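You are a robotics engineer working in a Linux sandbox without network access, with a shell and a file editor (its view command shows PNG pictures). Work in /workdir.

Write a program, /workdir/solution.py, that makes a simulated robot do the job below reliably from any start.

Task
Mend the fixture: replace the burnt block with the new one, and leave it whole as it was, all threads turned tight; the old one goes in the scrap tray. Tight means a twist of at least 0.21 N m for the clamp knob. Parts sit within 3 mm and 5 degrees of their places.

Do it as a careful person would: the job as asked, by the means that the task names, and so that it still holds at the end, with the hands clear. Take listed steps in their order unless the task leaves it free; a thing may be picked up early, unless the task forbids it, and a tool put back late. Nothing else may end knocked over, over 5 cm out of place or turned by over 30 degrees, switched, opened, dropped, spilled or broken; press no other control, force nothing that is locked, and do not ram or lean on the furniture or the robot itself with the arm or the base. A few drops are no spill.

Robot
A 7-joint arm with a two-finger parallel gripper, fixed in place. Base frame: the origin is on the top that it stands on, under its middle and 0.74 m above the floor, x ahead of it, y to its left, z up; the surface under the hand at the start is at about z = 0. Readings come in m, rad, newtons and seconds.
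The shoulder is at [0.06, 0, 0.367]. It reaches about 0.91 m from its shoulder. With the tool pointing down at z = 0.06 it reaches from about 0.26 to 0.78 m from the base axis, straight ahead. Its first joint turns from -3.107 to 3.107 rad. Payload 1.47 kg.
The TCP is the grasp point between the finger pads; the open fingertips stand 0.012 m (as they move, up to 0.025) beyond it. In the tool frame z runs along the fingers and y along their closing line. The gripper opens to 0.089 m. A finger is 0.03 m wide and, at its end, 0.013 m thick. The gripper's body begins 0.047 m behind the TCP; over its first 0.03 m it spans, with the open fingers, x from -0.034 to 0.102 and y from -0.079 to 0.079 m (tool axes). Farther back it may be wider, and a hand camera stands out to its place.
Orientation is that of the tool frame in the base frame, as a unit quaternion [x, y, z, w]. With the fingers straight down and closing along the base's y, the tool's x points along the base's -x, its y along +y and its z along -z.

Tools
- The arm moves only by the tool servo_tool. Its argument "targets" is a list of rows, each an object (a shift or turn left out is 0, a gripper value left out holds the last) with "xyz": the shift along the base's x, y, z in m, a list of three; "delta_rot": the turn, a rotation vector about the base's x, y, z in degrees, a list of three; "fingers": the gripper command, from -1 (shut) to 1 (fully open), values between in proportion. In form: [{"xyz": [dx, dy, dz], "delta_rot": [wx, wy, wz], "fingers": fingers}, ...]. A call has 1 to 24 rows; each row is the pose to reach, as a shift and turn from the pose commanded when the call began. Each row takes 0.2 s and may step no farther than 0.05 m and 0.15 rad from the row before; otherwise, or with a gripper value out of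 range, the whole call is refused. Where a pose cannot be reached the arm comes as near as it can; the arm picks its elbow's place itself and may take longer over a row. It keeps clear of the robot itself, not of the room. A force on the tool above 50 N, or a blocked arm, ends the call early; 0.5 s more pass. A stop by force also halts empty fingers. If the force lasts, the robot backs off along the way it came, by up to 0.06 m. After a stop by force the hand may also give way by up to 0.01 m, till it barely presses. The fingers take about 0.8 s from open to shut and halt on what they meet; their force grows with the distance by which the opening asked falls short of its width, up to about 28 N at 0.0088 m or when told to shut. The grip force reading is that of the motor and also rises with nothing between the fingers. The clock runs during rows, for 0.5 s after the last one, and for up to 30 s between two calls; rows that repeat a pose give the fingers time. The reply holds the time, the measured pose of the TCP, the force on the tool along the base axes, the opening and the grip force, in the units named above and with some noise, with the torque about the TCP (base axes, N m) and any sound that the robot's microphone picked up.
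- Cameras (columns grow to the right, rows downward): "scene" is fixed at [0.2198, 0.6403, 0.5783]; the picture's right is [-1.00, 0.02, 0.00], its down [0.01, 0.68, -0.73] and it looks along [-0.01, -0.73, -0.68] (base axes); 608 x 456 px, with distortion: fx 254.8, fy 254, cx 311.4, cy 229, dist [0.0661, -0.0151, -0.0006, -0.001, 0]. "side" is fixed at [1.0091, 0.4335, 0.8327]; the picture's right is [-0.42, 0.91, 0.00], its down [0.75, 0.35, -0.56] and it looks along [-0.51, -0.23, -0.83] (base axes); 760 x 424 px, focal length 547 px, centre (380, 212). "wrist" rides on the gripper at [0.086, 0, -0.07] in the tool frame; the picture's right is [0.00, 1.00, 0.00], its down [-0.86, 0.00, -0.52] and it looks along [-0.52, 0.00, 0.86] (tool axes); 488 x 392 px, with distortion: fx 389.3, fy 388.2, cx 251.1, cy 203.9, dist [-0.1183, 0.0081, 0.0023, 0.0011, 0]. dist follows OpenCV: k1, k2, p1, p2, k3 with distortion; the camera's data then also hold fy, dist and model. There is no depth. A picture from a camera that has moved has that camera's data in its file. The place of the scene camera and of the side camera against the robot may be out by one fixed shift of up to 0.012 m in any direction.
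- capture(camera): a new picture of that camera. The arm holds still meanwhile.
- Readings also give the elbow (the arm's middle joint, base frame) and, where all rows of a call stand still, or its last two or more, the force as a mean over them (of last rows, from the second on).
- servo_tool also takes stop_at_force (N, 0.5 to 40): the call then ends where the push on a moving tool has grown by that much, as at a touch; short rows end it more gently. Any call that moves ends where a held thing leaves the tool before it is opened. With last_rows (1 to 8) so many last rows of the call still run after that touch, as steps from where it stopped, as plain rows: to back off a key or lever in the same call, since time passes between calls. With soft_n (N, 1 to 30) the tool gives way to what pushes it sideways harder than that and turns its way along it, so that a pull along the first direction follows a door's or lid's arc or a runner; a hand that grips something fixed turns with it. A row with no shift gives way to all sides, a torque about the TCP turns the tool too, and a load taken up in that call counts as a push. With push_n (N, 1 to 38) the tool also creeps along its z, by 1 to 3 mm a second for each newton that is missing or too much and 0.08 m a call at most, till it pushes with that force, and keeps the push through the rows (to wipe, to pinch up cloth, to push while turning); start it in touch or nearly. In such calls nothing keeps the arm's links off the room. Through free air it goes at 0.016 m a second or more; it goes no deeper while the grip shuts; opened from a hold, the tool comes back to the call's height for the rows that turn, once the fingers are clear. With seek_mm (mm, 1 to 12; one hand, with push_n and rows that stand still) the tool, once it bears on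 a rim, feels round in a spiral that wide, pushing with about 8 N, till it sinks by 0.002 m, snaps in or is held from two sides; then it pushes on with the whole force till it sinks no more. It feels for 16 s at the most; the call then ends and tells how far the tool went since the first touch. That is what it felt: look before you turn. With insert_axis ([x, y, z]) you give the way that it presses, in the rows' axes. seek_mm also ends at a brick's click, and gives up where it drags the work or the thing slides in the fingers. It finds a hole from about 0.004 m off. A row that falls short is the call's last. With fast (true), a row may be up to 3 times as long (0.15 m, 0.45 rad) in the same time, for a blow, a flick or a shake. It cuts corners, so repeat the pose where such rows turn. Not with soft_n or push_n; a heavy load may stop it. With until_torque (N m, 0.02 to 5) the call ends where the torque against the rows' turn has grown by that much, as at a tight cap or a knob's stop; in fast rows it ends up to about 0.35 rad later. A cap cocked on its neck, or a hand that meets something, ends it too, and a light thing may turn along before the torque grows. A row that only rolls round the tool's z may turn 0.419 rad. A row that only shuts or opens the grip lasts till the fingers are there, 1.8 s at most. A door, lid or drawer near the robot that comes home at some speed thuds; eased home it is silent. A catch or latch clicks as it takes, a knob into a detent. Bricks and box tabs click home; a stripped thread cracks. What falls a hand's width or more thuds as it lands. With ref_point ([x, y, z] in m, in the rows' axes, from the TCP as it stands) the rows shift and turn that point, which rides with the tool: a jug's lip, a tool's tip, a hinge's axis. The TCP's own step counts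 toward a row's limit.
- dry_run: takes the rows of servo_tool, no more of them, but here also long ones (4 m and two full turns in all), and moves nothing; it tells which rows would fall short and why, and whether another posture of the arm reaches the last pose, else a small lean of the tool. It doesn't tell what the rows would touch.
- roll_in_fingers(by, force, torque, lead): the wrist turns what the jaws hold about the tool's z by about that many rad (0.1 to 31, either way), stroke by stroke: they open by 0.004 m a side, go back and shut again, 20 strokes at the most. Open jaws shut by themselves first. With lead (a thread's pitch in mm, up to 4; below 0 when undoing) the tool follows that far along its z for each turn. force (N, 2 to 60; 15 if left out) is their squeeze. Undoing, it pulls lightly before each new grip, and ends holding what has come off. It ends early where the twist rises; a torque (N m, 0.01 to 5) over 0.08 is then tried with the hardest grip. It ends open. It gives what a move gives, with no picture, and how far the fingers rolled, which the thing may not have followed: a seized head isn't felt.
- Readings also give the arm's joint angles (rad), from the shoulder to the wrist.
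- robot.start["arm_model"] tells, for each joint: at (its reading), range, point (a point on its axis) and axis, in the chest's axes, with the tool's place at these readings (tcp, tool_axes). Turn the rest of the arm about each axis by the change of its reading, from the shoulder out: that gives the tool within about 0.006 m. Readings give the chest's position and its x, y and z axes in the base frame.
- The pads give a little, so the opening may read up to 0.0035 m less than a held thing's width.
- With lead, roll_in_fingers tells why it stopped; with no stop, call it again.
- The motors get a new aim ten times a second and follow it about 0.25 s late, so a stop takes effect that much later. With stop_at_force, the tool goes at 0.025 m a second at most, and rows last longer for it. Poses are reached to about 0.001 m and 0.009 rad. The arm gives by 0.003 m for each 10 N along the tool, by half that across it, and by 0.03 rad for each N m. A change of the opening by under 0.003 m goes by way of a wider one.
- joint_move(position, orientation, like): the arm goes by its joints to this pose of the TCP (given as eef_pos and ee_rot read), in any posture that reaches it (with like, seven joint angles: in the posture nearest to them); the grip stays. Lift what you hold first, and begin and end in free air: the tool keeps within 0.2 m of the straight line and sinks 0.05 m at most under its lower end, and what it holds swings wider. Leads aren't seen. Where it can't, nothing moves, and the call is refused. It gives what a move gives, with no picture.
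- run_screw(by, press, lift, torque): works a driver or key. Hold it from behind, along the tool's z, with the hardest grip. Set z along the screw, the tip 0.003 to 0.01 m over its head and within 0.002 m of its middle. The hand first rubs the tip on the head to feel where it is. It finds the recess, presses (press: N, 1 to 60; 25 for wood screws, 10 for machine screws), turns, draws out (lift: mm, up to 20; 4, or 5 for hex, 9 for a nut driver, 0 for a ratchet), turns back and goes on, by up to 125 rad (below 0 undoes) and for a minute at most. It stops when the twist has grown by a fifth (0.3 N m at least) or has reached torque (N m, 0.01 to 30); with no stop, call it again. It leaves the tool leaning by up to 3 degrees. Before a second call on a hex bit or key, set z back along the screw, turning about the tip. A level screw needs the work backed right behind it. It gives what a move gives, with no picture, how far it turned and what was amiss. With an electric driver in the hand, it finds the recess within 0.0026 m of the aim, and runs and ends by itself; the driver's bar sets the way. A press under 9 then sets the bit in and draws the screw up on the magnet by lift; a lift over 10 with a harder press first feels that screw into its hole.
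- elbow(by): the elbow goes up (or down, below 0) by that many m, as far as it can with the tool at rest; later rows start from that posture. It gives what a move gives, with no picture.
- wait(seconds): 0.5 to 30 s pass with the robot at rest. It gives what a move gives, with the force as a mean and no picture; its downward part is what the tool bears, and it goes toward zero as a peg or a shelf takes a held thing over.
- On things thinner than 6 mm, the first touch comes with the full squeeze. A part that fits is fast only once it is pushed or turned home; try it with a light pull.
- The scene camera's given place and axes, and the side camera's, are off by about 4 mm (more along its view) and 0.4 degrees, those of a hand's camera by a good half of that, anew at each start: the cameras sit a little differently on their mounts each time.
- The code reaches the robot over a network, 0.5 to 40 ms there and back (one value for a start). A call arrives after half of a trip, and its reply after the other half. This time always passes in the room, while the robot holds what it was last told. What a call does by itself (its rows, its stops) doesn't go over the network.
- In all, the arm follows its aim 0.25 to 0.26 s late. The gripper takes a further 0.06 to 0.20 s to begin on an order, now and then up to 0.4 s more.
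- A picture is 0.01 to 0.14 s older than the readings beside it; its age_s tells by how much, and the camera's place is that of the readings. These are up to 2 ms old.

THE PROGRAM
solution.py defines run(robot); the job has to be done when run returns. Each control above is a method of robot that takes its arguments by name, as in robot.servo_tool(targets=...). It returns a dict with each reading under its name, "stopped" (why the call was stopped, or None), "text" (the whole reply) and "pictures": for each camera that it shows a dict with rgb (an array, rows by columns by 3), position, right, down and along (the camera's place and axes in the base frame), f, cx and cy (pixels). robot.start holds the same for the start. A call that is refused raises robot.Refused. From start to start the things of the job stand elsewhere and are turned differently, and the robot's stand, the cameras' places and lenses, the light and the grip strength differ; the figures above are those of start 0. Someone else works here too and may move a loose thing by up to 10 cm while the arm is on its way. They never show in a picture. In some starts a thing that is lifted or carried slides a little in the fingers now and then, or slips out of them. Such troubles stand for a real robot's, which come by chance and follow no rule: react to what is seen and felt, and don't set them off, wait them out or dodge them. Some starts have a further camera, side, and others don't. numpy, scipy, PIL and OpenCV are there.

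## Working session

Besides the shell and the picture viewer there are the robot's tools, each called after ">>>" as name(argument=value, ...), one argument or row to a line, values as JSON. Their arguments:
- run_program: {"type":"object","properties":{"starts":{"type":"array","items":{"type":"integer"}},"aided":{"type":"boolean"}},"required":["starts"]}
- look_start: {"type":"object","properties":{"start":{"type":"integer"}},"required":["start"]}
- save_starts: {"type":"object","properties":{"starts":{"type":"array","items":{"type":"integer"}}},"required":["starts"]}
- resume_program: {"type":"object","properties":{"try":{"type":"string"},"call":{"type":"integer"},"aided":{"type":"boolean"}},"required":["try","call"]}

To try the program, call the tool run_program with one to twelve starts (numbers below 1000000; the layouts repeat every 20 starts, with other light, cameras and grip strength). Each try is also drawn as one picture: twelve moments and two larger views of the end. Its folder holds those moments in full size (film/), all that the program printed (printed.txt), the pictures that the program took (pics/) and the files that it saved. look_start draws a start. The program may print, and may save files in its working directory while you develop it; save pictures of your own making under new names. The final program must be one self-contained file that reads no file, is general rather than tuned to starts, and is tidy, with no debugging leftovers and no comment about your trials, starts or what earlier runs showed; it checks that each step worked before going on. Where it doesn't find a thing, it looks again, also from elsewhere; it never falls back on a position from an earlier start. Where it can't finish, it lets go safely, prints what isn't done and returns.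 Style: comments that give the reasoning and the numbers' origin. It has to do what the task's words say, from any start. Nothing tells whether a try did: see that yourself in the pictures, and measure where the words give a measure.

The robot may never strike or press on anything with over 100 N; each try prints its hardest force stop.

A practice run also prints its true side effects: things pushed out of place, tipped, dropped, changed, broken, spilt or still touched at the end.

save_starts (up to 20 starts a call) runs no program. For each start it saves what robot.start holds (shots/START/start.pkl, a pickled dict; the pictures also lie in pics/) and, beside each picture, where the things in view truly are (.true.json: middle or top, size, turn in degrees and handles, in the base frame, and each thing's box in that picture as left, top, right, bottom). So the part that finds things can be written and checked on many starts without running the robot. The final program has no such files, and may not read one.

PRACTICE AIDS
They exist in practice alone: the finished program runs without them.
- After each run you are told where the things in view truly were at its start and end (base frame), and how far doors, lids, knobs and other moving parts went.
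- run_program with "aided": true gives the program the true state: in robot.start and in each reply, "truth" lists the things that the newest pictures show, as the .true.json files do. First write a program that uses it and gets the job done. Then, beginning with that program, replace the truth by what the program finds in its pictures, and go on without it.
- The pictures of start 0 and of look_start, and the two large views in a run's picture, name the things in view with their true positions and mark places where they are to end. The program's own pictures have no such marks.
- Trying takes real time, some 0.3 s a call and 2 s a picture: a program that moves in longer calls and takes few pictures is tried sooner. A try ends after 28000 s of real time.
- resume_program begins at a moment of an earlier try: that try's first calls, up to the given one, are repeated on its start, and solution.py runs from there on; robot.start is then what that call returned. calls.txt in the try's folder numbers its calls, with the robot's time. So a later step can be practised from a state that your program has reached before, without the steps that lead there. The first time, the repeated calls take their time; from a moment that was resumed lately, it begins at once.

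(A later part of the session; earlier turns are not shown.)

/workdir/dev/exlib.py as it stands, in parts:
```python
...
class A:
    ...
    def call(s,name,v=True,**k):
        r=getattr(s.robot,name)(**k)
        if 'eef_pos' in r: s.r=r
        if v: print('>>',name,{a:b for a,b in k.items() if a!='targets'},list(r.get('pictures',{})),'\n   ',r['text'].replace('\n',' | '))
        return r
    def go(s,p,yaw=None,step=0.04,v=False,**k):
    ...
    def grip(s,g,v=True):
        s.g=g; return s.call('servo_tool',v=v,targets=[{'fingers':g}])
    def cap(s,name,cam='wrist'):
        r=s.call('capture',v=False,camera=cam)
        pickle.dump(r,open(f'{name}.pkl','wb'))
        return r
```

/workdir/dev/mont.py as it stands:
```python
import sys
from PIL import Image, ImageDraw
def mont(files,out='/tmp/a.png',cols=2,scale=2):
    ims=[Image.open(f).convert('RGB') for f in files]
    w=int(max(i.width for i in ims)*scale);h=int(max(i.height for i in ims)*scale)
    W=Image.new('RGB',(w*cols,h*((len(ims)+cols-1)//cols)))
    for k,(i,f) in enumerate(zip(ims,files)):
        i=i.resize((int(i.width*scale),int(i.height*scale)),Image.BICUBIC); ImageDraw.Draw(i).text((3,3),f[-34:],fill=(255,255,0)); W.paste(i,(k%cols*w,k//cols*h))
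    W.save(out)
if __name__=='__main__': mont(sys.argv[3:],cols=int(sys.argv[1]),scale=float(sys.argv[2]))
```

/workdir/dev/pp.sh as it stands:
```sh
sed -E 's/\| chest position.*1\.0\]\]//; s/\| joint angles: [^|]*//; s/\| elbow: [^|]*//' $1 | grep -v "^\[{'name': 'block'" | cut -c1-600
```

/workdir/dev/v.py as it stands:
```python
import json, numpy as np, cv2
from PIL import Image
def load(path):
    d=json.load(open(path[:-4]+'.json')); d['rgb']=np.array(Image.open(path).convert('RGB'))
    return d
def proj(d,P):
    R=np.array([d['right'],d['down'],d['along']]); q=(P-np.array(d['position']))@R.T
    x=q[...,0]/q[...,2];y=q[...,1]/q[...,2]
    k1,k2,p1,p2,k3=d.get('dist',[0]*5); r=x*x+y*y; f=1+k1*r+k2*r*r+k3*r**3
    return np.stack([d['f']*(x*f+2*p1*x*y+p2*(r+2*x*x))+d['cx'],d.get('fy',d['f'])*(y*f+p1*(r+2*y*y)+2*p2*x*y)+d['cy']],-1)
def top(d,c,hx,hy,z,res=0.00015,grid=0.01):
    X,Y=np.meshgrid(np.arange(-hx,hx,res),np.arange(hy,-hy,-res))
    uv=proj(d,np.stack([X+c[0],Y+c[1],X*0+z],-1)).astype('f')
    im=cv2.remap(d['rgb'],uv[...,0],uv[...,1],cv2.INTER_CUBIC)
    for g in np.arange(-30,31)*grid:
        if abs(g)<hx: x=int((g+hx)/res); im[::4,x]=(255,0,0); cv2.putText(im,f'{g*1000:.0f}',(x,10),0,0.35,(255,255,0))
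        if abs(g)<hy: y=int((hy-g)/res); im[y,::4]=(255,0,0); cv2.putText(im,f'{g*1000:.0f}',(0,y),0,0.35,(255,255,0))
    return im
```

View /tmp/a.png

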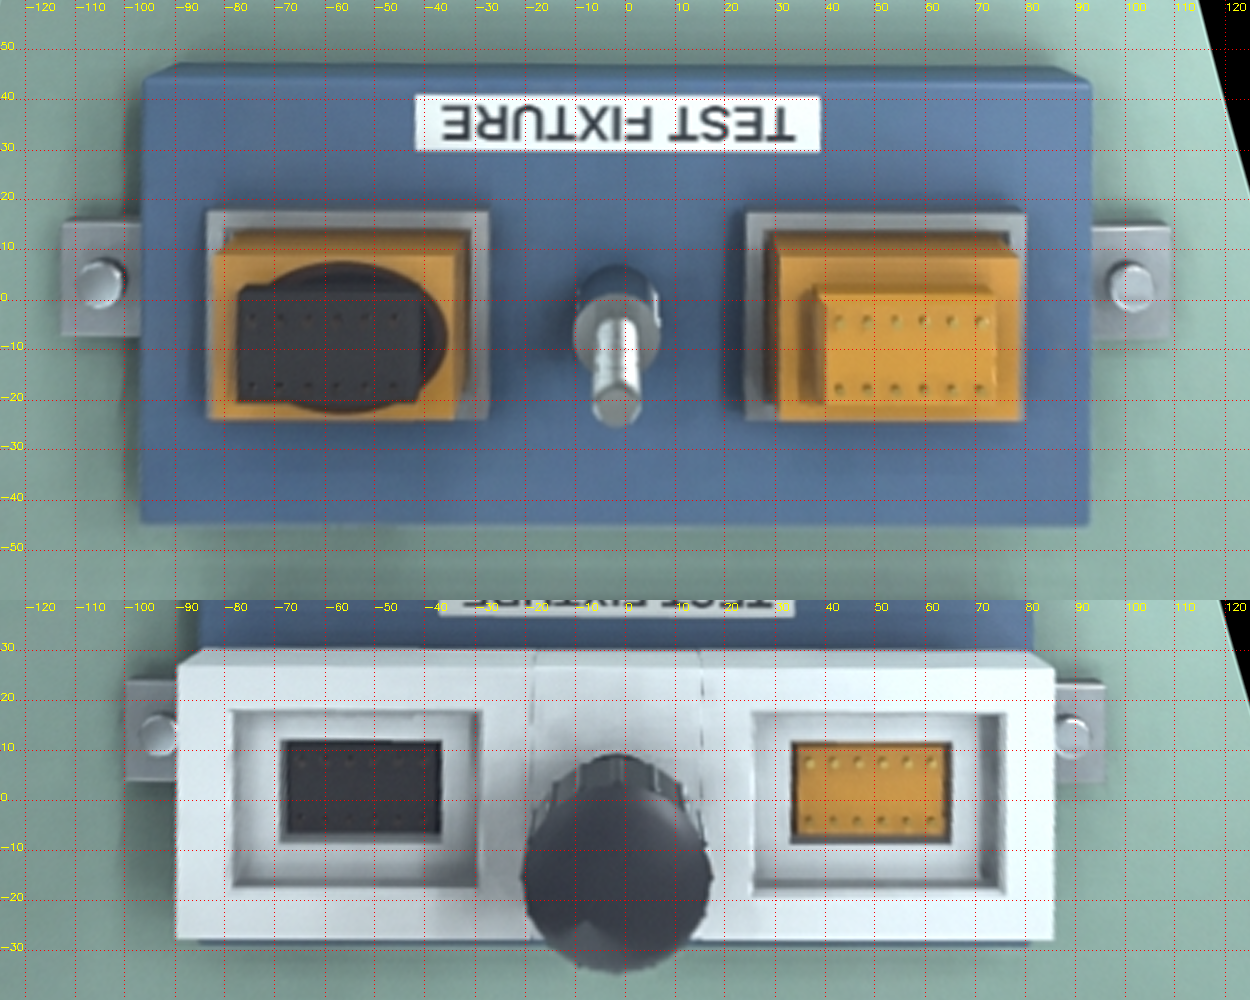

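```bash
cd /workdir/dev; cat > core0.py <<'EOF'
import numpy as np, cv2
from scipy.spatial.transform import Rotation
from scipy.optimize import least_squares
from v import load, proj
from PIL import Image
def pose(xyz=(0,0,0),rv=(0,0,0)):
    T=np.eye(4); T[:3,:3]=Rotation.from_rotvec(rv).as_matrix(); T[:3,3]=xyz; return T
def app(T,P): return P@T[:3,:3].T+T[:3,3]
def campose(d):
    T=np.eye(4); T[:3,:3]=np.array([d['right'],d['down'],d['along']]).T; T[:3,3]=d['position']; return T
def pix(d,q):
    x=q[...,0]/q[...,2];y=q[...,1]/q[...,2]
    k1,k2,p1,p2,k3=d.get('dist',[0]*5); r=x*x+y*y; f=1+k1*r+k2*r*r+k3*r**3
    return np.stack([d['f']*(x*f+2*p1*x*y+p2*(r+2*x*x))+d['cx'],d.get('fy',d['f'])*(y*f+p1*(r+2*y*y)+2*p2*x*y)+d['cy']],-1)
def rect(cx,l,w,z,n=14):
    s=np.linspace(-.85,.85,n); P=[];T=[]
    for sg in(-1,1):
        P+=[np.c_[cx+s*l/2,s*0+sg*w/2,s*0+z],np.c_[cx+s*0+sg*l/2,s*w/2,s*0+z]]; T+=[np.tile([1.,0,0],(n,1)),np.tile([0,1.,0],(n,1))]
    return np.vstack(P)/1000,np.vstack(T)
def circ(cx,d,z,n=24):
    a=np.arange(n)*2*np.pi/n
    return np.c_[cx+d/2*np.cos(a),d/2*np.sin(a),a*0+z]/1000,np.c_[-np.sin(a),np.cos(a),a*0]
def box(cx,l,w,z0,z1,cy=0): return np.array([[cx-l/2,cy-w/2,z0],[cx+l/2,cy+w/2,z1]])/1000
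def frame(cx,L,W,l,w,z0,z1):
    return [box(cx,L,(W-w)/2,z0,z1,s*(W+w)/4) for s in(-1,1)]+[box(cx+s*(L+l)/4,(L-l)/2,W,z0,z1) for s in(-1,1)]
def hidden(P,eye,boxes):
    d=eye-P; d=d/np.linalg.norm(d,axis=1,keepdims=True); h=np.zeros(len(P),bool)
    for b in boxes:
        t0=(b[0]-P)/(d+1e-12);t1=(b[1]-P)/(d+1e-12)
        lo=np.minimum(t0,t1).max(1);hi=np.maximum(t0,t1).min(1)
        h|=(hi>np.maximum(lo,0)+2e-4)
    return h
def search(d,uv,n,r):
    s=np.arange(-r-1,r+1.01,.25); t=np.c_[-n[:,1],n[:,0]]; im=d['rgb'].astype('f'); pr=0
    for o in(-1.5,0,1.5):
        g=(uv[:,None]+s[None,:,None]*n[:,None]+o*t[:,None]).astype('f'); pr=pr+cv2.remap(im,g[...,0],g[...,1],cv2.INTER_CUBIC)/3
    g=np.linalg.norm(pr[:,4:]-pr[:,:-4],axis=2); s=s[2:-2]
    ok=(g[:,1:-1]>g[:,:-2])&(g[:,1:-1]>=g[:,2:]); sc=g[:,1:-1]*ok*np.exp(-.5*(s[1:-1]/r)**2); k=sc.argmax(1)+1; i=np.arange(len(uv))
    a,b,c=g[i,k-1],g[i,k],g[i,k+1]; off=s[k]+.25*.5*(a-c)/np.minimum(a-2*b+c,-1e-6)
    return off,sc.max(1)
EOF
cat > geo.py <<'EOF'
from core0 import *
G=dict(bl=188,bw=88,bz=16,rl=54,rw=40,rz=20,rli=46,rwi=32,sz=30,tl=32,tw=18,tz=36,cd=16,cz=30,sd=8,stz=54,cl=50,cw=36,wl=33.5,ww=19.5,wz=36,hd=9.5,ll=80,lw=11,ly=35,kd=31,kz=69,ksd=17,kz0=54)
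def model(g,state):
    E=[rect(0,g['bl'],g['bw'],g['bz'],30),rect(0,g['bl'],g['bw'],0,30)]; B=[box(0,g['bl'],g['bw'],0,g['bz'])]
    p,t=rect(0,g['ll'],g['lw'],g['bz']+.2); p[:,1]-=g['ly']/1000;E.append((p,t))
    if state=='open':
        for c in(-52,52):
            E+=[rect(c,g['rl'],g['rw'],g['rz']),rect(c,g['rli'],g['rwi'],g['rz']),rect(c,44,30,g['sz']),rect(c,g['tl'],g['tw'],g['tz'])]
            B+=frame(c,g['rl'],g['rw'],g['rli'],g['rwi'],16,g['rz'])+[box(c,44,30,16,g['sz']),box(c,g['tl'],g['tw'],16,g['tz'])]
        E+=[circ(0,g['cd'],g['cz']),circ(0,g['sd'],g['stz'])];B+=[box(0,13,13,16,29.8),box(0,7,7,16,g['stz']-.2)]
    else:
        E+=[rect(0,174,54,42,30),rect(0,174,54,30,30)]; B+=[box(0,34,54,30,42)]
        for c in(-52,52):
            E+=[rect(c,g['cl'],g['cw'],42),rect(c,g['wl'],g['ww'],g['wz'])]
            B+=frame(c,70,54,g['cl'],g['cw'],30,42)+frame(c,70,54,g['wl'],g['ww'],30,g['wz'])
        if state=='full': B+=[box(0,33,33,54,72),box(0,18,18,42,60)]
        else: E+=[circ(0,g['sd'],g['stz']),circ(0,g['hd'],42)];B+=[box(0,7,7,16,g['stz']-.2)]
    return np.vstack([e[0] for e in E]),np.vstack([e[1] for e in E]),B
V=[(f'../runs/002_start0/pics/{n:03d}_wrist.png','full') for n in(3,5,8,10)]+[(f'../runs/003_start0/pics/{n:03d}_wrist.png',s) for n,s in((50,'nok'),(53,'nok'),(56,'nok'),(70,'open'),(72,'open'),(93,'open'),(95,'open'),(97,'open'))]
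V=[(load(p),s) for p,s in V]
F=pose((0.52,0.15,0),(0,0,np.pi)); keys=[k for k in G if k not in('kd','kz','ksd','kz0')]
x=np.r_[0,0,0,0,0,0,0,0,0,[G[k] for k in keys]].astype(float); x[0]=1.5; x0=x.copy(); x0[0]=0
def Tco(d,x): return np.linalg.inv(campose(d)@pose(x[:3]/1000,np.radians(x[3:6])))@F@pose((x[6]/1000,x[7]/1000,0),(0,0,np.radians(x[8])))
for it,r in enumerate((6,5,4,3,3,3,2,2,1.5,1.5)):
    g=dict(zip(keys,x[9:])); M=[]
    for d,s in V:
        P,T,B=model(g,s); C=Tco(d,x); eye=np.linalg.inv(C)[:3,3]; q=app(C,P); uv=pix(d,q); t=pix(d,app(C,P+T*1e-4))-uv; t/=np.linalg.norm(t,axis=1)[:,None]; n=np.c_[t[:,1],-t[:,0]]
        off,st=search(d,uv,n,r); dark=cv2.dilate((d['rgb'].max(2)<70).astype('u1'),np.ones((7,7))); dark[:245]=0
        ok=~hidden(P,eye,B)&(uv[:,0]>6)&(uv[:,0]<482)&(uv[:,1]>6)&(uv[:,1]<386)&(st>10)&(q[:,2]>.02)
        ok[ok]&=dark[uv[ok,1].astype(int),uv[ok,0].astype(int)]==0
        M.append((ok,(uv+off[:,None]*n)[ok],n[ok]))
    def res(x,split=False):
        g=dict(zip(keys,x[9:])); mm={s:model(g,s)[0] for s in('full','nok','open')}
        R=[((pix(d,app(Tco(d,x),mm[s][ok]))-q)*n).sum(1) for (d,s),(ok,q,n) in zip(V,M)]
        return R if split else np.r_[np.concatenate(R),(x-x0)[9:]*(20 if it<3 else .3)]
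    x=least_squares(res,x,loss='soft_l1',f_scale=.4).x
print(np.round(x[:9],2),{k:round(float(v),2) for k,v in zip(keys,x[9:])})
print([(len(r),round(float(np.median(abs(r))),2)) for r in res(x,1)])
ims=[]
for k in(3,6,8,9):
    d,s=V[k]; im=cv2.resize(d['rgb'],None,fx=1.7,fy=1.7,interpolation=cv2.INTER_CUBIC); P,T,B=model(dict(zip(keys,x[9:])),s)
    for u in pix(d,app(Tco(d,x),P[M[k][0]])): cv2.circle(im,tuple(int(a) for a in np.round((u+.5)*1.7-.5)),1,(255,0,0),-1)
    ims.append(im)
Image.fromarray(np.vstack([np.hstack(ims[:2]),np.hstack(ims[2:])])).save('/tmp/a.png')
EOF
time python3 geo.py
```

```text
[ 0.52 -0.34  1.47  0.08  0.36 -0.2   0.08  0.02  0.07] {'bl': 188.47, 'bw': 88.62, 'bz': 16.07, 'rl': 54.1, 'rw': 40.05, 'rz': 21.43, 'rli': 47.73, 'rwi': 33.67, 'sz': 30.49, 'tl': 29.98, 'tw': 21.49, 'tz': 36.35, 'cd': 15.96, 'cz': 30.01, 'sd': 5.95, 'stz': 53.87, 'cl': 49.22, 'cw': 34.66, 'wl': 33.01, 'ww': 20.96, 'wz': 37.25, 'hd': 9.73, 'll': 80.14, 'lw': 11.15, 'ly': 35.84}
[(344, 0.2), (299, 0.26), (516, 0.18), (476, 0.46), (520, 0.29), (420, 0.35), (239, 0.32), (481, 0.34), (588, 0.31), (409, 0.25), (458, 0.29), (602, 0.31)]
real	0m23.945s
user	0m29.378s
sys	0m0.363s
```

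View /tmp/a.png

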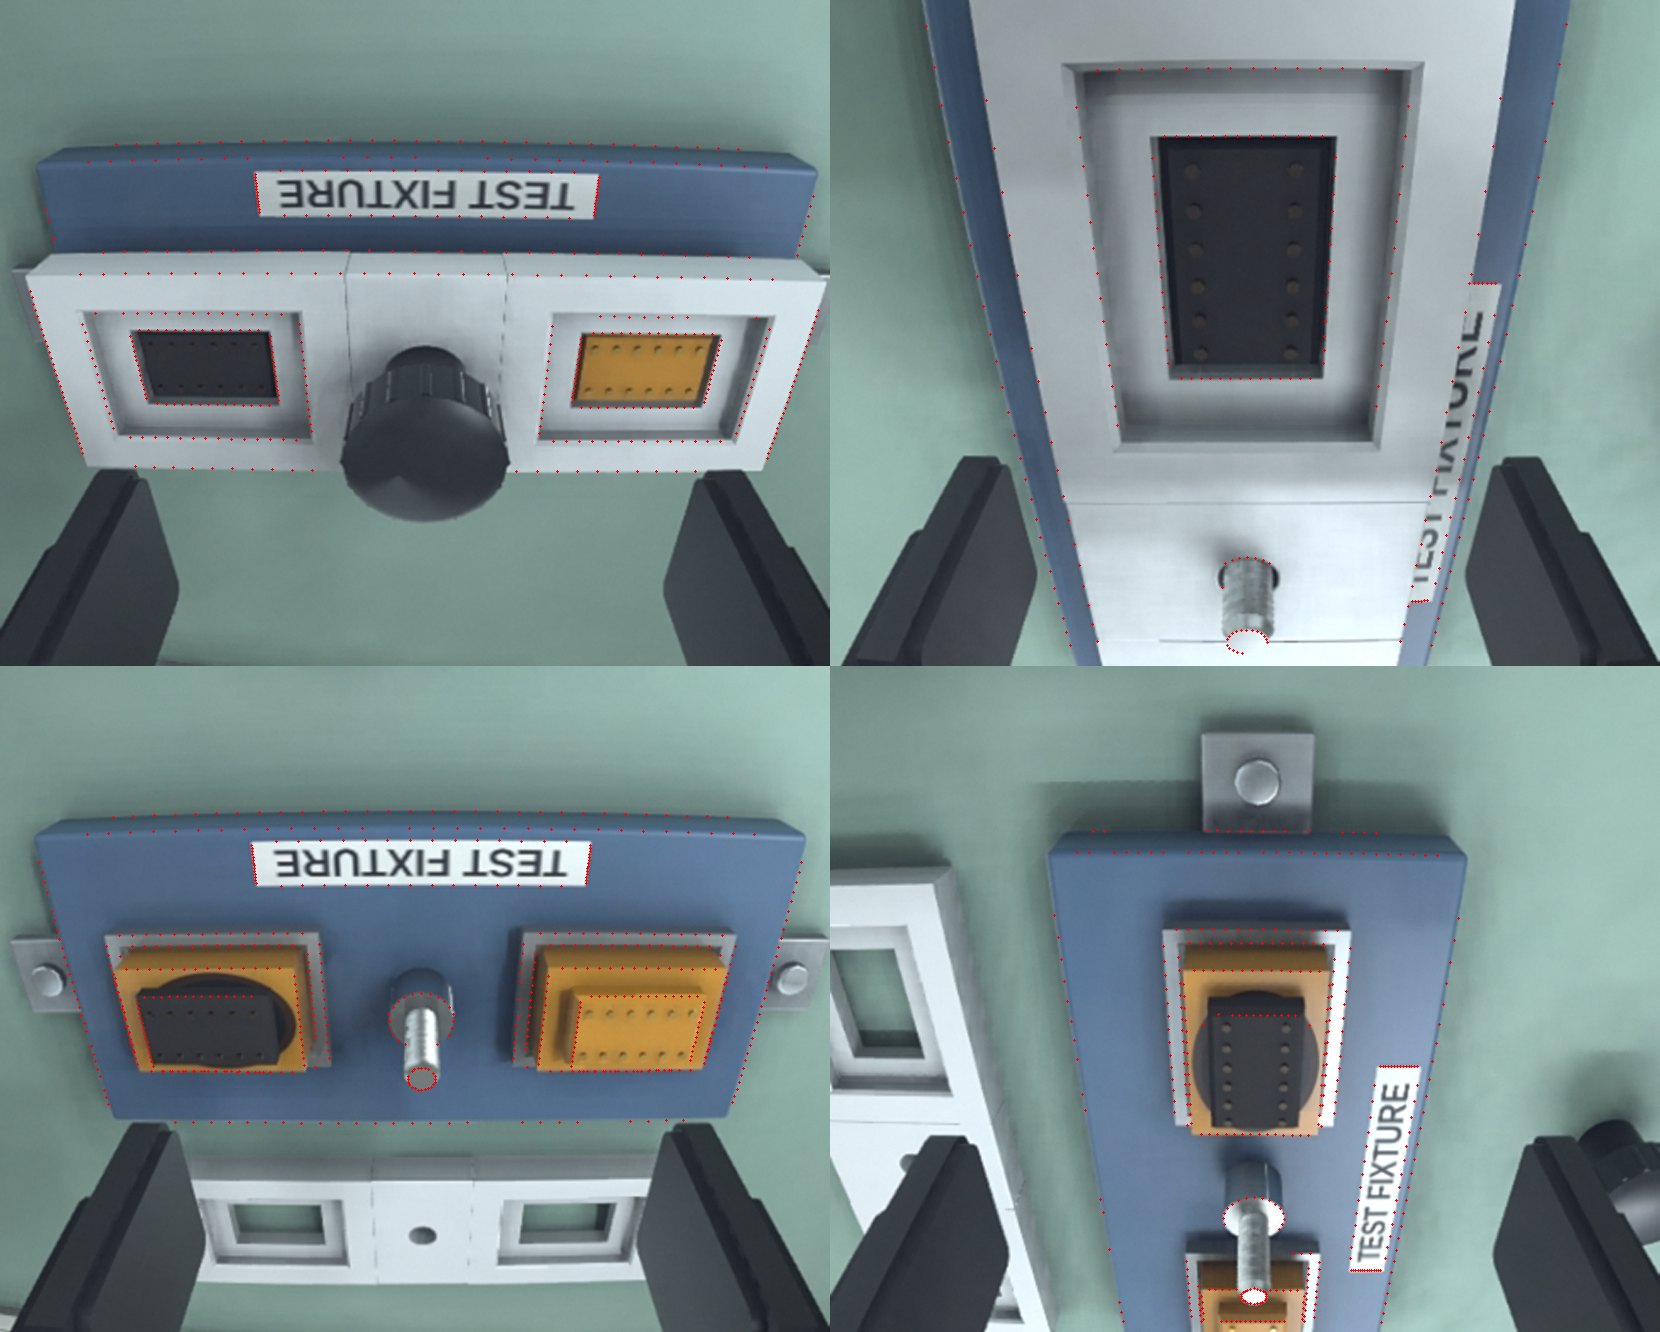

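```bash
cd /workdir; tail -3 runs/003_start0/calls.txt; cat dev/exlib.py > solution.py; cat >> solution.py <<'EOF'
def run(robot):
    a=A(robot)
    a.call('wait',seconds=0.5)
    a.call('elbow',by=0.2)
    print(a.r['joint angles'],a.r['elbow'])
    p0=a.p
    for ax in range(3):
        out=[]
        for k in [1]*8+[-1]*8:
            d=[0,0,0];d[ax]=0.0004*k
            a.call('servo_tool',v=False,targets=[{'xyz':d}]); out.append(np.round((a.p-p0)*1000,1).tolist())
        print(ax,out)
    for i in range(4):
        a.call('wait',v=False,seconds=0.5); print(a.p,a.r['ee_rot'])
    for i in range(4):
        a.call('servo_tool',v=False,targets=[{'xyz':[0,0,0]}]); print(a.p,a.r['ee_rot'])
    a.go([0.40,0.27,0.14],-90)
    a.go([0.40,0.27,0.04],-90)
    for g in(1,0.6,0.2,-0.3,-0.6,-1):
        a.grip(g,False); a.go([0.40,0.27,0.03],-90); a.cap(f'g{g}')
        a.go([0.40,0.27,0.0],-90,stop_at_force=3,step=0.002); a.call('wait',v=False,seconds=.5); print('TOUCH',a.r['width'],a.p,a.r['mean force'])
        a.go([0.40,0.27,0.04],-90)
    print(robot.dry_run(targets=[{'xyz':[0.356,-0.021,0]}]))
    print(robot.dry_run(targets=[{'xyz':[0.1,-0.021,0]}]))
    a.cap('sc','scene')
EOF
```

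```text
83 260.3 s capture
84 261.2 s servo_tool
85 261.3 s capture
```

>>> resume_program(
  try="runs/003_start0",
  call=84,
)

```text
start 0: the program ran to its end; ended at 338 s after 99 calls; force stops 3, the hardest at 70 N; side effects: none; picture: runs/004_start0/film.png
truly, at the start (base frame, m): block middle [0.572, 0.15, 0.026], turned -180.0 degrees; block middle [0.756, 0.249, 0.01], turned -113.0 degrees; guide plate middle [0.52, 0.15, 0.036], turned -180.0 degrees; clamp knob middle [0.52, 0.15, 0.057], turned -180.0 degrees; burnt block middle [0.468, 0.15, 0.026], turned -180.0 degrees; scrap top [0.251, 0.218, 0.004], turned -174.0 degrees; scrap tray middle [0.251, 0.218, 0.014], turned -174.0 degrees; exchange stand middle [0.738, 0.086, 0.005], turned -160.0 degrees
truly, at the end (base frame, m): block middle [0.572, 0.15, 0.026], turned 180.0 degrees; block middle [0.756, 0.249, 0.01], turned -113.0 degrees; guide plate middle [0.521, 0.05, 0.006], turned 179.0 degrees; clamp knob middle [0.52, 0.261, 0.015], turned 88.0 degrees; scrap top [0.251, 0.218, 0.004], turned -174.0 degrees; scrap tray middle [0.251, 0.218, 0.014], turned -174.0 degrees; exchange stand middle [0.738, 0.086, 0.005], turned -160.0 degrees; fixture leaflet middle [0.517, -0.14, 0.133], turned 171.0 degrees
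 0.1] 0.0708 317.7
go [0.4  0.27 0.03] err [0.6 0.5 0.7] [-0.08  0.08 -0.  ] [0.9, 0.2, 0.2] 0.0528 319.6
STOP stopped in row 6: the force on the tool changed by as much as was asked; the commanded pose now lies on the row's line, as far along as the tool got
go [0.4  0.27 0.  ] err [ 1.   0.4 22.8] [ 0.16 -0.32  0.16] [0.2, -1.0, 1.2] 0.0528 321.3
TOUCH 0.0528 [0.401  0.2704 0.0229] [0.11, 0.0, 0.17]
go [0.4  0.27 0.04] err [-1.7  0.  -0.5] [-0.32  0.32  0.16] [0.1, 0.7, -0.4] 0.0528 323.2
go [0.4  0.27 0.03] err [ 0.1 -1.1  0.9] [ 0.24 -0.24  0.08] [0.3, 0.4, -0.5] 0.0308 325.0
STOP stopped in row 5: the force on the tool changed by as much as was asked; the commanded pose now lies on the row's line, as far along as the tool got
go [0.4  0.27 0.  ] err [ 1.5  0.1 24.9] [ 0.24 -0.24 -0.4 ] [0.1, -0.2, 1.4] 0.0308 326.6
TOUCH 0.0308 [0.4014 0.2698 0.0249] [0.15, 0.42, 0.47]
go [0.4  0.27 0.04] err [-0.6 -1.1  0.2] [-0.16 -0.   -0.  ] [0.4, -0.1, 0.0] 0.0308 328.3
go [0.4  0.27 0.03] err [-0.1 -0.2  0. ] [-0.16 -0.    0.16] [0.2, -0.1, 0.7] 0.0179 330.0
STOP stopped in row 4: the force on the tool changed by as much as was asked; the commanded pose now lies on the row's line, as far along as the tool got
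go [0.4  0.27 0.  ] err [ 0.6  0.6 25.2] [-0.08  0.08  0.16] [0.4, 0.7, 0.5] 0.0179 331.3
TOUCH 0.0179 [0.4006 0.2706 0.0252] [0.09, -0.38, 0.38]
go [0.4  0.27 0.04] err [-0.5 -1.5 -0.6] [0.32 0.   0.16] [-0.3, -0.3, -0.5] 0.0179 333.1
go [0.4  0.27 0.03] err [ 1.1 -0.8  0.8] [-0.16 -0.   -0.4 ] [-0.1, -0.4, 0.1] 0.0 334.7
STOP stopped in row 5: the force on the tool changed by as much as was asked; the commanded pose now lies on the row's line, as far along as the tool got
go [0.4  0.27 0.  ] err [ 1.3  0.5 24.3] [-0.16 -0.   -0.4 ] [-0.6, -0.2, 0.4] 0.0 336.3
TOUCH 0.0 [0.4013 0.2704 0.0243] [-0.06, 0.25, 0.24]
go [0.4  0.27 0.04] err [0.  0.7 1.3] [-0.08 -0.08  0.08] [0.7, -0.5, -0.7] 0.0 338.0
{'stopped': None, 'text': 'would fall short: row 1 (row 1: the arm is stretched; short by 0.021 m and 0.0 rad; no clear posture reaches the last pose from here; it does with the tool turned by [0.367, -0.367, 0.0] rad about the base axes)', 'would fall short': 'row 1 (row 1: the arm is stretched; short by 0.021 m and 0.0 rad; no clear posture reaches the last pose from here; it does with the tool turned by [0.367, -0.367, 0.0] rad about the base axes)', 'pictures': {}}
{'stopped': None, 'text': 'every row is in reach', 'every row is in reach': '', 'pictures': {}}
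```

```bash
cd /workdir; sh dev/pp.sh $(ls -d runs/* | tail -1)/printed.txt | grep -v "^go\|^STOP"
```

```text
>> wait {'seconds': 0.5} [] 
    clock: 260.8 | eef_pos: [0.5188, 0.1482, 0.1399] | ee_rot: [0.708, 0.706, -0.001, 0.003] | force: [0.8, -0.5, 0.0] | mean force: [-0.07, 0.19, 0.0] | wrist_torque: [0.01, 0.04, 0.03] | width: 0.0889 | grasp_force: 0.0 | stops so far: 3, the hardest at 70 N
>> elbow {'by': 0.2} [] 
    clock: 261.7 | eef_pos: [0.5188, 0.1482, 0.1399] | ee_rot: [0.708, 0.706, -0.001, 0.003] | force: [0.2, 1.0, -1.0] | wrist_torque: [0.02, 0.02, 0.0] | width: 0.0889 | grasp_force: 0.1 | out of reach, approached as far as the arm can: row 1  | stops so far: 3, the hardest at 70 N
[-0.117, 0.379, 0.431, 2.19, -0.279, 0.621, -1.052] [0.214, 0.0061, 0.6214]
0 [[0.5, 0.9, -0.2], [0.5, 1.0, -0.1], [1.3, 1.7, -0.4], [1.3, 1.6, -0.3], [1.3, 1.6, -0.3], [2.6, 1.9, 0.1], [2.7, 2.7, -0.3], [3.8, 2.6, 0.0], [3.7, 2.7, -0.1], [2.6, 2.6, -0.2], [3.1, 2.6, -0.2], [2.1, 2.6, -0.5], [2.2, 2.6, -0.4], [1.1, 2.5, -0.2], [1.3, 2.5, -0.1], [0.0, 2.6, -0.6]]
1 [[0.1, 2.5, -0.4], [0.1, 2.5, -0.4], [0.8, 3.2, -0.3], [0.7, 3.2, -0.2], [0.7, 3.2, -0.2], [-0.4, 4.2, -0.3], [-0.2, 5.3, -0.5], [0.2, 5.2, -0.2], [0.2, 5.2, -0.2], [0.1, 4.1, -0.1], [0.2, 4.2, -0.1], [0.2, 4.1, -0.1], [0.2, 4.2, -0.1], [0.1, 3.1, -0.1], [0.2, 3.2, 0.0], [0.1, 2.2, -0.1]]
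2 [[0.1, 2.3, 0.0], [0.1, 2.1, 1.1], [1.2, 2.2, 2.0], [0.1, 2.2, 2.0], [0.2, 2.1, 2.1], [0.2, 2.1, 2.1], [0.2, 2.3, 3.0], [0.2, 2.3, 2.9], [1.4, 2.1, 2.8], [0.4, 2.2, 2.6], [0.1, 2.4, 1.3], [0.1, 2.4, 1.5], [0.1, 2.4, 1.5], [0.2, 2.5, 0.1], [0.2, 2.5, 0.2], [0.2, 2.5, 0.2]]
[0.519  0.1507 0.1401] [0.708, 0.706, -0.001, 0.003]
[0.519  0.1507 0.1401] [0.708, 0.706, -0.001, 0.003]
[0.519  0.1507 0.1401] [0.708, 0.706, -0.001, 0.003]
[0.519  0.1507 0.1401] [0.708, 0.706, -0.001, 0.003]
[0.519  0.1507 0.1401] [0.708, 0.706, -0.001, 0.003]
[0.519  0.1507 0.1401] [0.708, 0.706, -0.001, 0.003]
[0.519  0.1507 0.1401] [0.708, 0.706, -0.001, 0.003]
[0.519  0.1507 0.1401] [0.708, 0.706, -0.001, 0.003]
TOUCH 0.0889 [0.3993 0.2708 0.0124] [-0.21, 0.24, 0.23]
TOUCH 0.0708 [0.4016 0.2686 0.0186] [-0.08, 0.07, 0.22]
TOUCH 0.0528 [0.401  0.2704 0.0229] [0.11, 0.0, 0.17]
TOUCH 0.0308 [0.4014 0.2698 0.0249] [0.15, 0.42, 0.47]
TOUCH 0.0179 [0.4006 0.2706 0.0252] [0.09, -0.38, 0.38]
TOUCH 0.0 [0.4013 0.2704 0.0243] [-0.06, 0.25, 0.24]
{'stopped': None, 'text': 'would fall short: row 1 (row 1: the arm is stretched; short by 0.021 m and 0.0 rad; no clear posture reaches the last pose from here; it does with the tool turned by [0.367, -0.367, 0.0] rad about the base axes)', 'would fall short': 'row 1 (row 1: the arm is stretched; short by 0.021 m and 0.0 rad; no clear posture reaches the last pose from here; it does with the tool turned by [0.367, -0.367, 0.0] rad about the base axes)', 'pictures': {}}
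{'stopped': None, 'text': 'every row is in reach', 'every row is in reach': '', 'pictures': {}}
```

```bash
cd /workdir; cat dev/exlib.py > solution.py; cat >> solution.py <<'EOF'
def fine(a,p,yaw):
    for i in range(5):
        a.go(p,yaw)
        if np.linalg.norm((a.p-p)[:2])<0.0006: break
def tr(a,n,*names):
    print('TRUTH',n,[(t['name'],t['centre'],t['yaw'],t['tilt']) for t in a.cap(n)['truth'] if t['name'] in names])
def run(robot):
    a=A(robot)
    a.call('wait',seconds=0.5)
    a.call('elbow',by=0.003); print(a.r['joint angles'],a.r['elbow'])
    c=np.array([0.52,0.15,0])
    a.g=0.05
    a.go(c+[-0.052,0,0.10],0)
    fine(a,c+[-0.052,0,0.048],0)
    a.grip(-1); tr(a,'a0','burnt block')
    a.go(c+[-0.052,0,0.09],0,v=True,step=0.01); tr(a,'a1','burnt block')
    a.go(c+[-0.052,0,0.075],0); tr(a,'a2','burnt block')
    fine(a,c+[-0.052+0.0025,0,0.058],0)
    a.go(c+[-0.052+0.0025,0,0.044],0,v=True,stop_at_force=4,step=0.002); tr(a,'a3','burnt block')
    a.call('servo_tool',targets=[{}]*2,push_n=8,seek_mm=4); tr(a,'a4','burnt block')
    a.grip(0.05); a.go(c+[-0.052,0,0.12],0); tr(a,'a5','burnt block')
    a.g=0.8
    a.go([0.521,0.05,0.12],0);  a.go([0.521,0.05,0.04],0); fine(a,np.array([0.521,0.05,0.0245]),-1)
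    a.grip(-1); a.go([0.521,0.05,0.09],0); tr(a,'b0','guide plate')
    fine(a,c+[0,0,0.085],0); tr(a,'b1','guide plate')
    a.go(c+[0,0,0.05],0,v=True,stop_at_force=4,step=0.002); tr(a,'b2','guide plate')
    a.grip(0.8); a.go(c+[0,0,0.12],0); tr(a,'b3','guide plate')
    a.g=0.2
    a.go([0.5205,0.261,0.12],-120); tr(a,'c0','clamp knob'); a.go([0.5205,0.261,0.06],-120); tr(a,'c1','clamp knob'); fine(a,np.array([0.5205,0.261,0.032]),-120)
    a.grip(-1); tr(a,'c2','clamp knob'); a.go([0.5205,0.261,0.11],-120); tr(a,'c3','clamp knob')
    a.go(c+[0,0,0.11],-120); fine(a,c+[0,0,0.092],-120); tr(a,'c4','clamp knob')
    a.go(c+[0,0,0.07],-120,v=True,stop_at_force=4,step=0.002); tr(a,'c5','clamp knob')
    a.call('servo_tool',targets=[{}]*2,push_n=8,seek_mm=4); tr(a,'c6','clamp knob')
    for i in range(5):
        r=a.call('roll_in_fingers',by=31,lead=1.25,torque=0.3); tr(a,f'd{i}','clamp knob'); print(r['joint angles'])
        if r['stopped']: break
EOF
```

```text
(no output)
```

>>> resume_program(
  try="runs/003_start0",
  call=84,
  aided=true,
)

```text
start 0: the program ran to its end; ended at 491 s after 64 calls; force stops 0; side effects: none; picture: runs/005_start0/film.png
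truly, at the start (base frame, m): block middle [0.572, 0.15, 0.026], turned -180.0 degrees; block middle [0.756, 0.249, 0.01], turned -113.0 degrees; guide plate middle [0.52, 0.15, 0.036], turned -180.0 degrees; clamp knob middle [0.52, 0.15, 0.057], turned -180.0 degrees; burnt block middle [0.468, 0.15, 0.026], turned -180.0 degrees; scrap top [0.251, 0.218, 0.004], turned -174.0 degrees; scrap tray middle [0.251, 0.218, 0.014], turned -174.0 degrees; exchange stand middle [0.738, 0.086, 0.005], turned -160.0 degrees
truly, at the end (base frame, m): block middle [0.572, 0.15, 0.026], turned -180.0 degrees; block middle [0.756, 0.249, 0.01], turned -113.0 degrees; guide plate middle [0.519, 0.149, 0.036], turned -180.0 degrees; clamp knob middle [0.52, 0.15, 0.057], turned 21.0 degrees; burnt block middle [0.468, 0.15, 0.026], turned -180.0 degrees; scrap top [0.251, 0.218, 0.004], turned -174.0 degrees; exchange stand middle [0.738, 0.086, 0.005], turned -160.0 degrees; fixture leaflet middle [0.517, -0.14, 0.133], turned 171.0 degrees; scrap tray middle [0.251, 0.218, 0.014], turned -174.0 degrees
244, 2.176, -0.279, 0.464, -0.534] | elbow: [0.248, 0.0255, 0.5954] | joints allow a turn about the tool's z of: [4.538, -2.967] | the tool went since the first touch: [-0.0003, 0.0002, -0.0001] | chest position: [-0.0, -0.0001, 0.3671] | chest axes: [[1.0, 0.0, 0.0001], [0.0, 1.0, 0.0], [-0.0001, 0.0, 1.0]] | stops so far: 3, the hardest at 70 N
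TRUTH c6 [('clamp knob', [0.52, 0.15, 0.064], 93.0, 0)]
>> roll_in_fingers {'by': 31, 'lead': 1.25, 'torque': 0.3} [] 
    clock: 404.4 | eef_pos: [0.5206, 0.1499, 0.0721] | ee_rot: [0.001, 1.0, 0.002, -0.003] | force: [0.8, 0.6, -0.3] | mean force: [0.36, -0.16, -0.62] | wrist_torque: [0.01, -0.02, 0.02] | width: 0.0459 | grasp_force: 0.0 | joint angles: [0.953, 0.648, -0.616, 2.131, 0.703, 0.579, 2.964] | elbow: [0.2072, 0.1527, 0.5769] | chest position: [-0.0, -0.0001, 0.3671] | chest axes: [[1.0, 0.0, 0.0], [0.0, 1.0, 0.0], [0.0, 0.0, 1.0]] | stops so far: 3, the hardest at 70 N | fingers rolled: 19.897 | strokes: 7
TRUTH d0 [('clamp knob', [0.52, 0.15, 0.06], 32.0, 0)]
[0.953, 0.648, -0.616, 2.131, 0.703, 0.579, 2.964]
>> roll_in_fingers {'by': 31, 'lead': 1.25, 'torque': 0.3} [] 
    clock: 466.3 | eef_pos: [0.5201, 0.1499, 0.0693] | ee_rot: [0.007, 1.0, 0.001, -0.005] | force: [-0.6, 0.1, 0.0] | mean force: [-0.1, 0.18, 0.15] | wrist_torque: [0.0, 0.02, 0.01] | width: 0.0459 | grasp_force: 0.0 | joint angles: [0.948, 0.653, -0.609, 2.128, 0.703, 0.579, 2.978] | elbow: [0.2077, 0.1558, 0.5741] | chest position: [-0.0, -0.0001, 0.3671] | chest axes: [[1.0, 0.0, 0.0], [0.0, 1.0, 0.0], [0.0, 0.0, 1.0]] | stops so far: 3, the hardest at 70 N | fingers rolled: 15.708 | strokes: 6
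TRUTH d1 [('clamp knob', [0.52, 0.15, 0.057], -147.0, 0)]
[0.948, 0.653, -0.609, 2.128, 0.703, 0.579, 2.978]
>> roll_in_fingers {'by': 31, 'lead': 1.25, 'torque': 0.3} [] 
    clock: 491.3 | eef_pos: [0.5198, 0.1497, 0.0692] | ee_rot: [-0.405, 0.914, -0.001, -0.002] | force: [0.8, -0.5, 0.0] | mean force: [-0.07, 0.06, -0.01] | wrist_torque: [-0.02, 0.01, 0.04] | width: 0.0461 | grasp_force: 0.0 | joint angles: [0.803, 0.595, -0.459, 2.15, 0.531, 0.51, 2.248] | elbow: [0.2194, 0.131, 0.5833] | chest position: [-0.0, -0.0001, 0.3671] | chest axes: [[1.0, 0.0, 0.0], [0.0, 1.0, 0.0], [0.0, 0.0, 1.0]] | stops so far: 3, the hardest at 70 N | fingers rolled: 2.461 | strokes: 3 | stopped: the twist at the wrist rose to the torque asked for
TRUTH d2 [('clamp knob', [0.52, 0.15, 0.057], 21.0, 0)]
[0.803, 0.595, -0.459, 2.15, 0.531, 0.51, 2.248]
```

```bash
cd /workdir; sh dev/pp.sh $(ls -d runs/* | tail -1)/printed.txt | grep -v "^go\|^STOP" | sed -E 's/\| stops so far[^|]*//; s/\| joints allow[^|]*//; s/\| ee_rot[^|]*//'
```

```text
>> wait {'seconds': 0.5} [] 
    clock: 260.8 | eef_pos: [0.5188, 0.1482, 0.1399] | force: [0.8, -0.5, 0.0] | mean force: [-0.07, 0.19, 0.0] | wrist_torque: [0.01, 0.04, 0.03] | width: 0.0889 | grasp_force: 0.0 
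>> elbow {'by': 0.003} [] 
    clock: 261.7 | eef_pos: [0.5188, 0.1482, 0.1399] | force: [0.2, 1.0, -1.0] | wrist_torque: [0.02, 0.02, 0.0] | width: 0.0889 | grasp_force: 0.1 
[-0.117, 0.379, 0.431, 2.19, -0.279, 0.621, -1.052] [0.214, 0.0061, 0.6214]
>> servo_tool {} [] 
    clock: 267.4 | eef_pos: [0.4683, 0.1502, 0.0488] | force: [1.0, 0.2, -0.4] | mean force: [-0.18, -0.29, 0.17] | wrist_torque: [0.03, 0.0, -0.03] | width: 0.03 | grasp_force: 28.2 
TRUTH a0 [('burnt block', [0.468, 0.15, 0.026], -180.0, 0)]
>> servo_tool {} [] 
    clock: 268.9 | eef_pos: [0.4679, 0.151, 0.0918] | force: [0.3, 0.7, 0.3] | wrist_torque: [-0.01, 0.03, 0.01] | width: 0.03 | grasp_force: 28.2 
TRUTH a1 [('burnt block', [0.467, 0.151, 0.069], -180.0, 0)]
TRUTH a2 [('burnt block', [0.468, 0.15, 0.052], -180.0, 0)]
>> servo_tool {'stop_at_force': 4} [] 
    clock: 273.4 | eef_pos: [0.4699, 0.1507, 0.0523] | force: [-0.4, -0.4, 0.7] | wrist_torque: [0.0, 0.01, -0.01] | width: 0.03 | grasp_force: 28.5 | stopped in row 5: the force on the tool changed by as much as was asked; the commanded pose now lies on the row's line, as far along as the tool got
TRUTH a3 [('burnt block', [0.469, 0.151, 0.03], -180.0, 0)]
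>> servo_tool {'push_n': 8, 'seek_mm': 4} [] 
    clock: 290.3 | eef_pos: [0.469, 0.1496, 0.0484] | force: [-1.1, 0.5, 5.0] | mean force: [-0.17, -0.41, 7.53] | wrist_torque: [-0.04, -0.09, -0.06] | width: 0.03 | grasp_force: 27.7 | the tool went since the first touch: [-0.0008, -0.0011, -0.0034]  
TRUTH a4 [('burnt block', [0.468, 0.15, 0.026], -180.0, 0)]
>> servo_tool {} [] 
    clock: 291.7 | eef_pos: [0.4689, 0.1496, 0.0484] | force: [-0.3, 0.3, 0.2] | mean force: [-0.09, -0.1, -0.15] | wrist_torque: [-0.02, -0.02, -0.03] | width: 0.0467 | grasp_force: 0.1 
TRUTH a5 [('burnt block', [0.468, 0.15, 0.026], -180.0, 0)]
>> servo_tool {} [] 
    clock: 298.0 | eef_pos: [0.5204, 0.0509, 0.0246] | force: [1.0, -0.9, 0.0] | mean force: [0.06, -0.03, 0.47] | wrist_torque: [-0.02, -0.01, 0.03] | width: 0.0541 | grasp_force: 28.0 
TRUTH b0 [('guide plate', [0.521, 0.049, 0.07], 180.0, 0)]
TRUTH b1 [('guide plate', [0.52, 0.15, 0.067], -180.0, 1)]
>> servo_tool {'stop_at_force': 4} [] 
    clock: 302.7 | eef_pos: [0.5221, 0.1493, 0.0779] | force: [0.6, -0.1, 0.8] | wrist_torque: [-0.01, -0.02, -0.03] | width: 0.0541 | grasp_force: 28.2 | stopped in row 6: the force on the tool changed by as much as was asked; the commanded pose now lies on the row's line, as far along as the tool got
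TRUTH b2 [('guide plate', [0.522, 0.149, 0.06], -180.0, 1)]
>> servo_tool {} [] 
    clock: 304.6 | eef_pos: [0.521, 0.15, 0.0777] | force: [0.0, 0.2, 0.2] | mean force: [0.13, 0.05, 0.03] | wrist_torque: [0.0, 0.03, 0.01] | width: 0.0795 | grasp_force: 0.0 
TRUTH b3 [('guide plate', [0.524, 0.149, 0.058], -179.0, 17)]
TRUTH c0 [('clamp knob', [0.52, 0.261, 0.015], 88.0, 0)]
TRUTH c1 [('clamp knob', [0.52, 0.261, 0.015], 88.0, 0)]
>> servo_tool {} [] 
    clock: 314.2 | eef_pos: [0.5207, 0.2609, 0.0329] | force: [-0.5, 0.1, 0.8] | mean force: [-0.21, -0.08, 0.22] | wrist_torque: [0.02, 0.01, -0.02] | width: 0.0316 | grasp_force: 28.1 
TRUTH c2 [('clamp knob', [0.52, 0.261, 0.015], 88.0, 0)]
TRUTH c3 [('clamp knob', [0.519, 0.261, 0.092], 88.0, 1)]
TRUTH c4 [('clamp knob', [0.519, 0.149, 0.08], 93.0, 2)]
>> servo_tool {'stop_at_force': 4} [] 
    clock: 321.1 | eef_pos: [0.5191, 0.1489, 0.0903] | force: [0.0, 0.1, 0.7] | wrist_torque: [-0.02, 0.01, -0.01] | width: 0.0314 | grasp_force: 28.2 | stopped in row 2: the force on the tool changed by as much as was asked; the commanded pose now lies on the row's line, as far along as the tool got
TRUTH c5 [('clamp knob', [0.519, 0.149, 0.08], 93.0, 2)]
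>> servo_tool {'push_n': 8, 'seek_mm': 4} [] 
    clock: 339.1 | eef_pos: [0.5193, 0.1497, 0.0747] | force: [1.4, 1.0, 6.3] | mean force: [0.71, -0.81, 6.92] | wrist_torque: [0.11, -0.05, -0.01] | width: 0.0314 | grasp_force: 27.9 | the tool went since the first touch: [-0.0003, 0.0002, -0.0001]  
TRUTH c6 [('clamp knob', [0.52, 0.15, 0.064], 93.0, 0)]
>> roll_in_fingers {'by': 31, 'lead': 1.25, 'torque': 0.3} [] 
    clock: 404.4 | eef_pos: [0.5206, 0.1499, 0.0721] | force: [0.8, 0.6, -0.3] | mean force: [0.36, -0.16, -0.62] | wrist_torque: [0.01, -0.02, 0.02] | width: 0.0459 | grasp_force: 0.0 | fingers rolled: 19.897 | strokes: 7
TRUTH d0 [('clamp knob', [0.52, 0.15, 0.06], 32.0, 0)]
[0.953, 0.648, -0.616, 2.131, 0.703, 0.579, 2.964]
>> roll_in_fingers {'by': 31, 'lead': 1.25, 'torque': 0.3} [] 
    clock: 466.3 | eef_pos: [0.5201, 0.1499, 0.0693] | force: [-0.6, 0.1, 0.0] | mean force: [-0.1, 0.18, 0.15] | wrist_torque: [0.0, 0.02, 0.01] | width: 0.0459 | grasp_force: 0.0 | fingers rolled: 15.708 | strokes: 6
TRUTH d1 [('clamp knob', [0.52, 0.15, 0.057], -147.0, 0)]
[0.948, 0.653, -0.609, 2.128, 0.703, 0.579, 2.978]
>> roll_in_fingers {'by': 31, 'lead': 1.25, 'torque': 0.3} [] 
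    clock: 491.3 | eef_pos: [0.5198, 0.1497, 0.0692] | force: [0.8, -0.5, 0.0] | mean force: [-0.07, 0.06, -0.01] | wrist_torque: [-0.02, 0.01, 0.04] | width: 0.0461 | grasp_force: 0.0 | fingers rolled: 2.461 | strokes: 3 | stopped: the twist at the wrist rose to the torque asked for
TRUTH d2 [('clamp knob', [0.52, 0.15, 0.057], 21.0, 0)]
[0.803, 0.595, -0.459, 2.15, 0.531, 0.51, 2.248]
```

```bash
cd /workdir; tail -3 runs/005_start0/calls.txt; cat dev/exlib.py > solution.py; cat >> solution.py <<'EOF'
def tr(a,n,*names):
    return [(t['centre'],t['yaw'],t['tilt']) for t in a.cap(n)['truth'] if t['name'] in names]
def run(robot):
    a=A(robot)
    a.call('wait',seconds=0.5)
    a.grip(-1)
    for k in [-2]*9+[3]*12:
        r=a.call('servo_tool',v=False,targets=[{'delta_rot':[0,0,k]}]*2)
        print(k,round(a.R.as_euler('zyx',degrees=True)[0],1),r['wrist_torque'],r['mean force'],r['width'],tr(a,'x','clamp knob'),r['stopped'],[k for k in r if 'sound' in k or 'heard' in k])
    for k in range(3):
        r=a.call('servo_tool',targets=[{'delta_rot':[0,0,-2*i]} for i in range(1,24)],until_torque=0.3); print(tr(a,'x','clamp knob'))
        if r['stopped']: break
    a.call('wait',seconds=0.5)
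    a.grip(0.3)
    a.go([0.52,0.15,0.2]); a.grip(1)
    for y in(90,180,270):
        a.go([0.5,0.1,0.15],y); a.cap(f's{y}','scene'); a.cap(f't{y}','side'); print(a.r['joint angles'],a.r['elbow'],a.p,a.r['ee_rot'])
EOF
cd dev; cat > leaf.py <<'EOF'
from core0 import *
import json
ims=[]
for s,c in((0,'side'),(4,'wrist'),(10,'wrist'),(6,'scene')):
    d=load(f'../shots/{s}/pics/000_{c}.png'); x,y,a={0:(.517,-.14,171),4:(-.05,.426,108),10:(.351,.521,63),6:(.442,-.022,176)}[s]
    T=np.linalg.inv(campose(d))@pose((x,y,0),(0,0,np.radians(a))); im=cv2.resize(d['rgb'],None,fx=1.2,fy=1.2)
    for Q in([[-.21,-.0965,0],[.21,-.0965,0],[.21,.0965,0],[-.21,.0965,0]],[[-.21,-.0965,0],[.21,-.0965,0],[.21,.0965,.265],[-.21,.0965,.265]],[[-.21,-.0965,0],[.21,-.0965,0],[.21,.0,.265],[-.21,.0,.265]]):
        Q=np.array(Q)
        for i in range(4):
            q=app(T,np.linspace(Q[i],Q[i-1],50))
            for u in pix(d,q[q[:,2]>.05]): cv2.circle(im,(int(u[0]*1.2),int(u[1]*1.2)),1,(255,0,0),-1)
    Image.fromarray(im).save(f'/tmp/l{s}.png'); ims.append(f'/tmp/l{s}.png')
from mont import mont; mont(ims,scale=1)
EOF
python3 leaf.py
```

```text
146 466.3 s capture
147 491.3 s roll_in_fingers
148 491.3 s capture
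```

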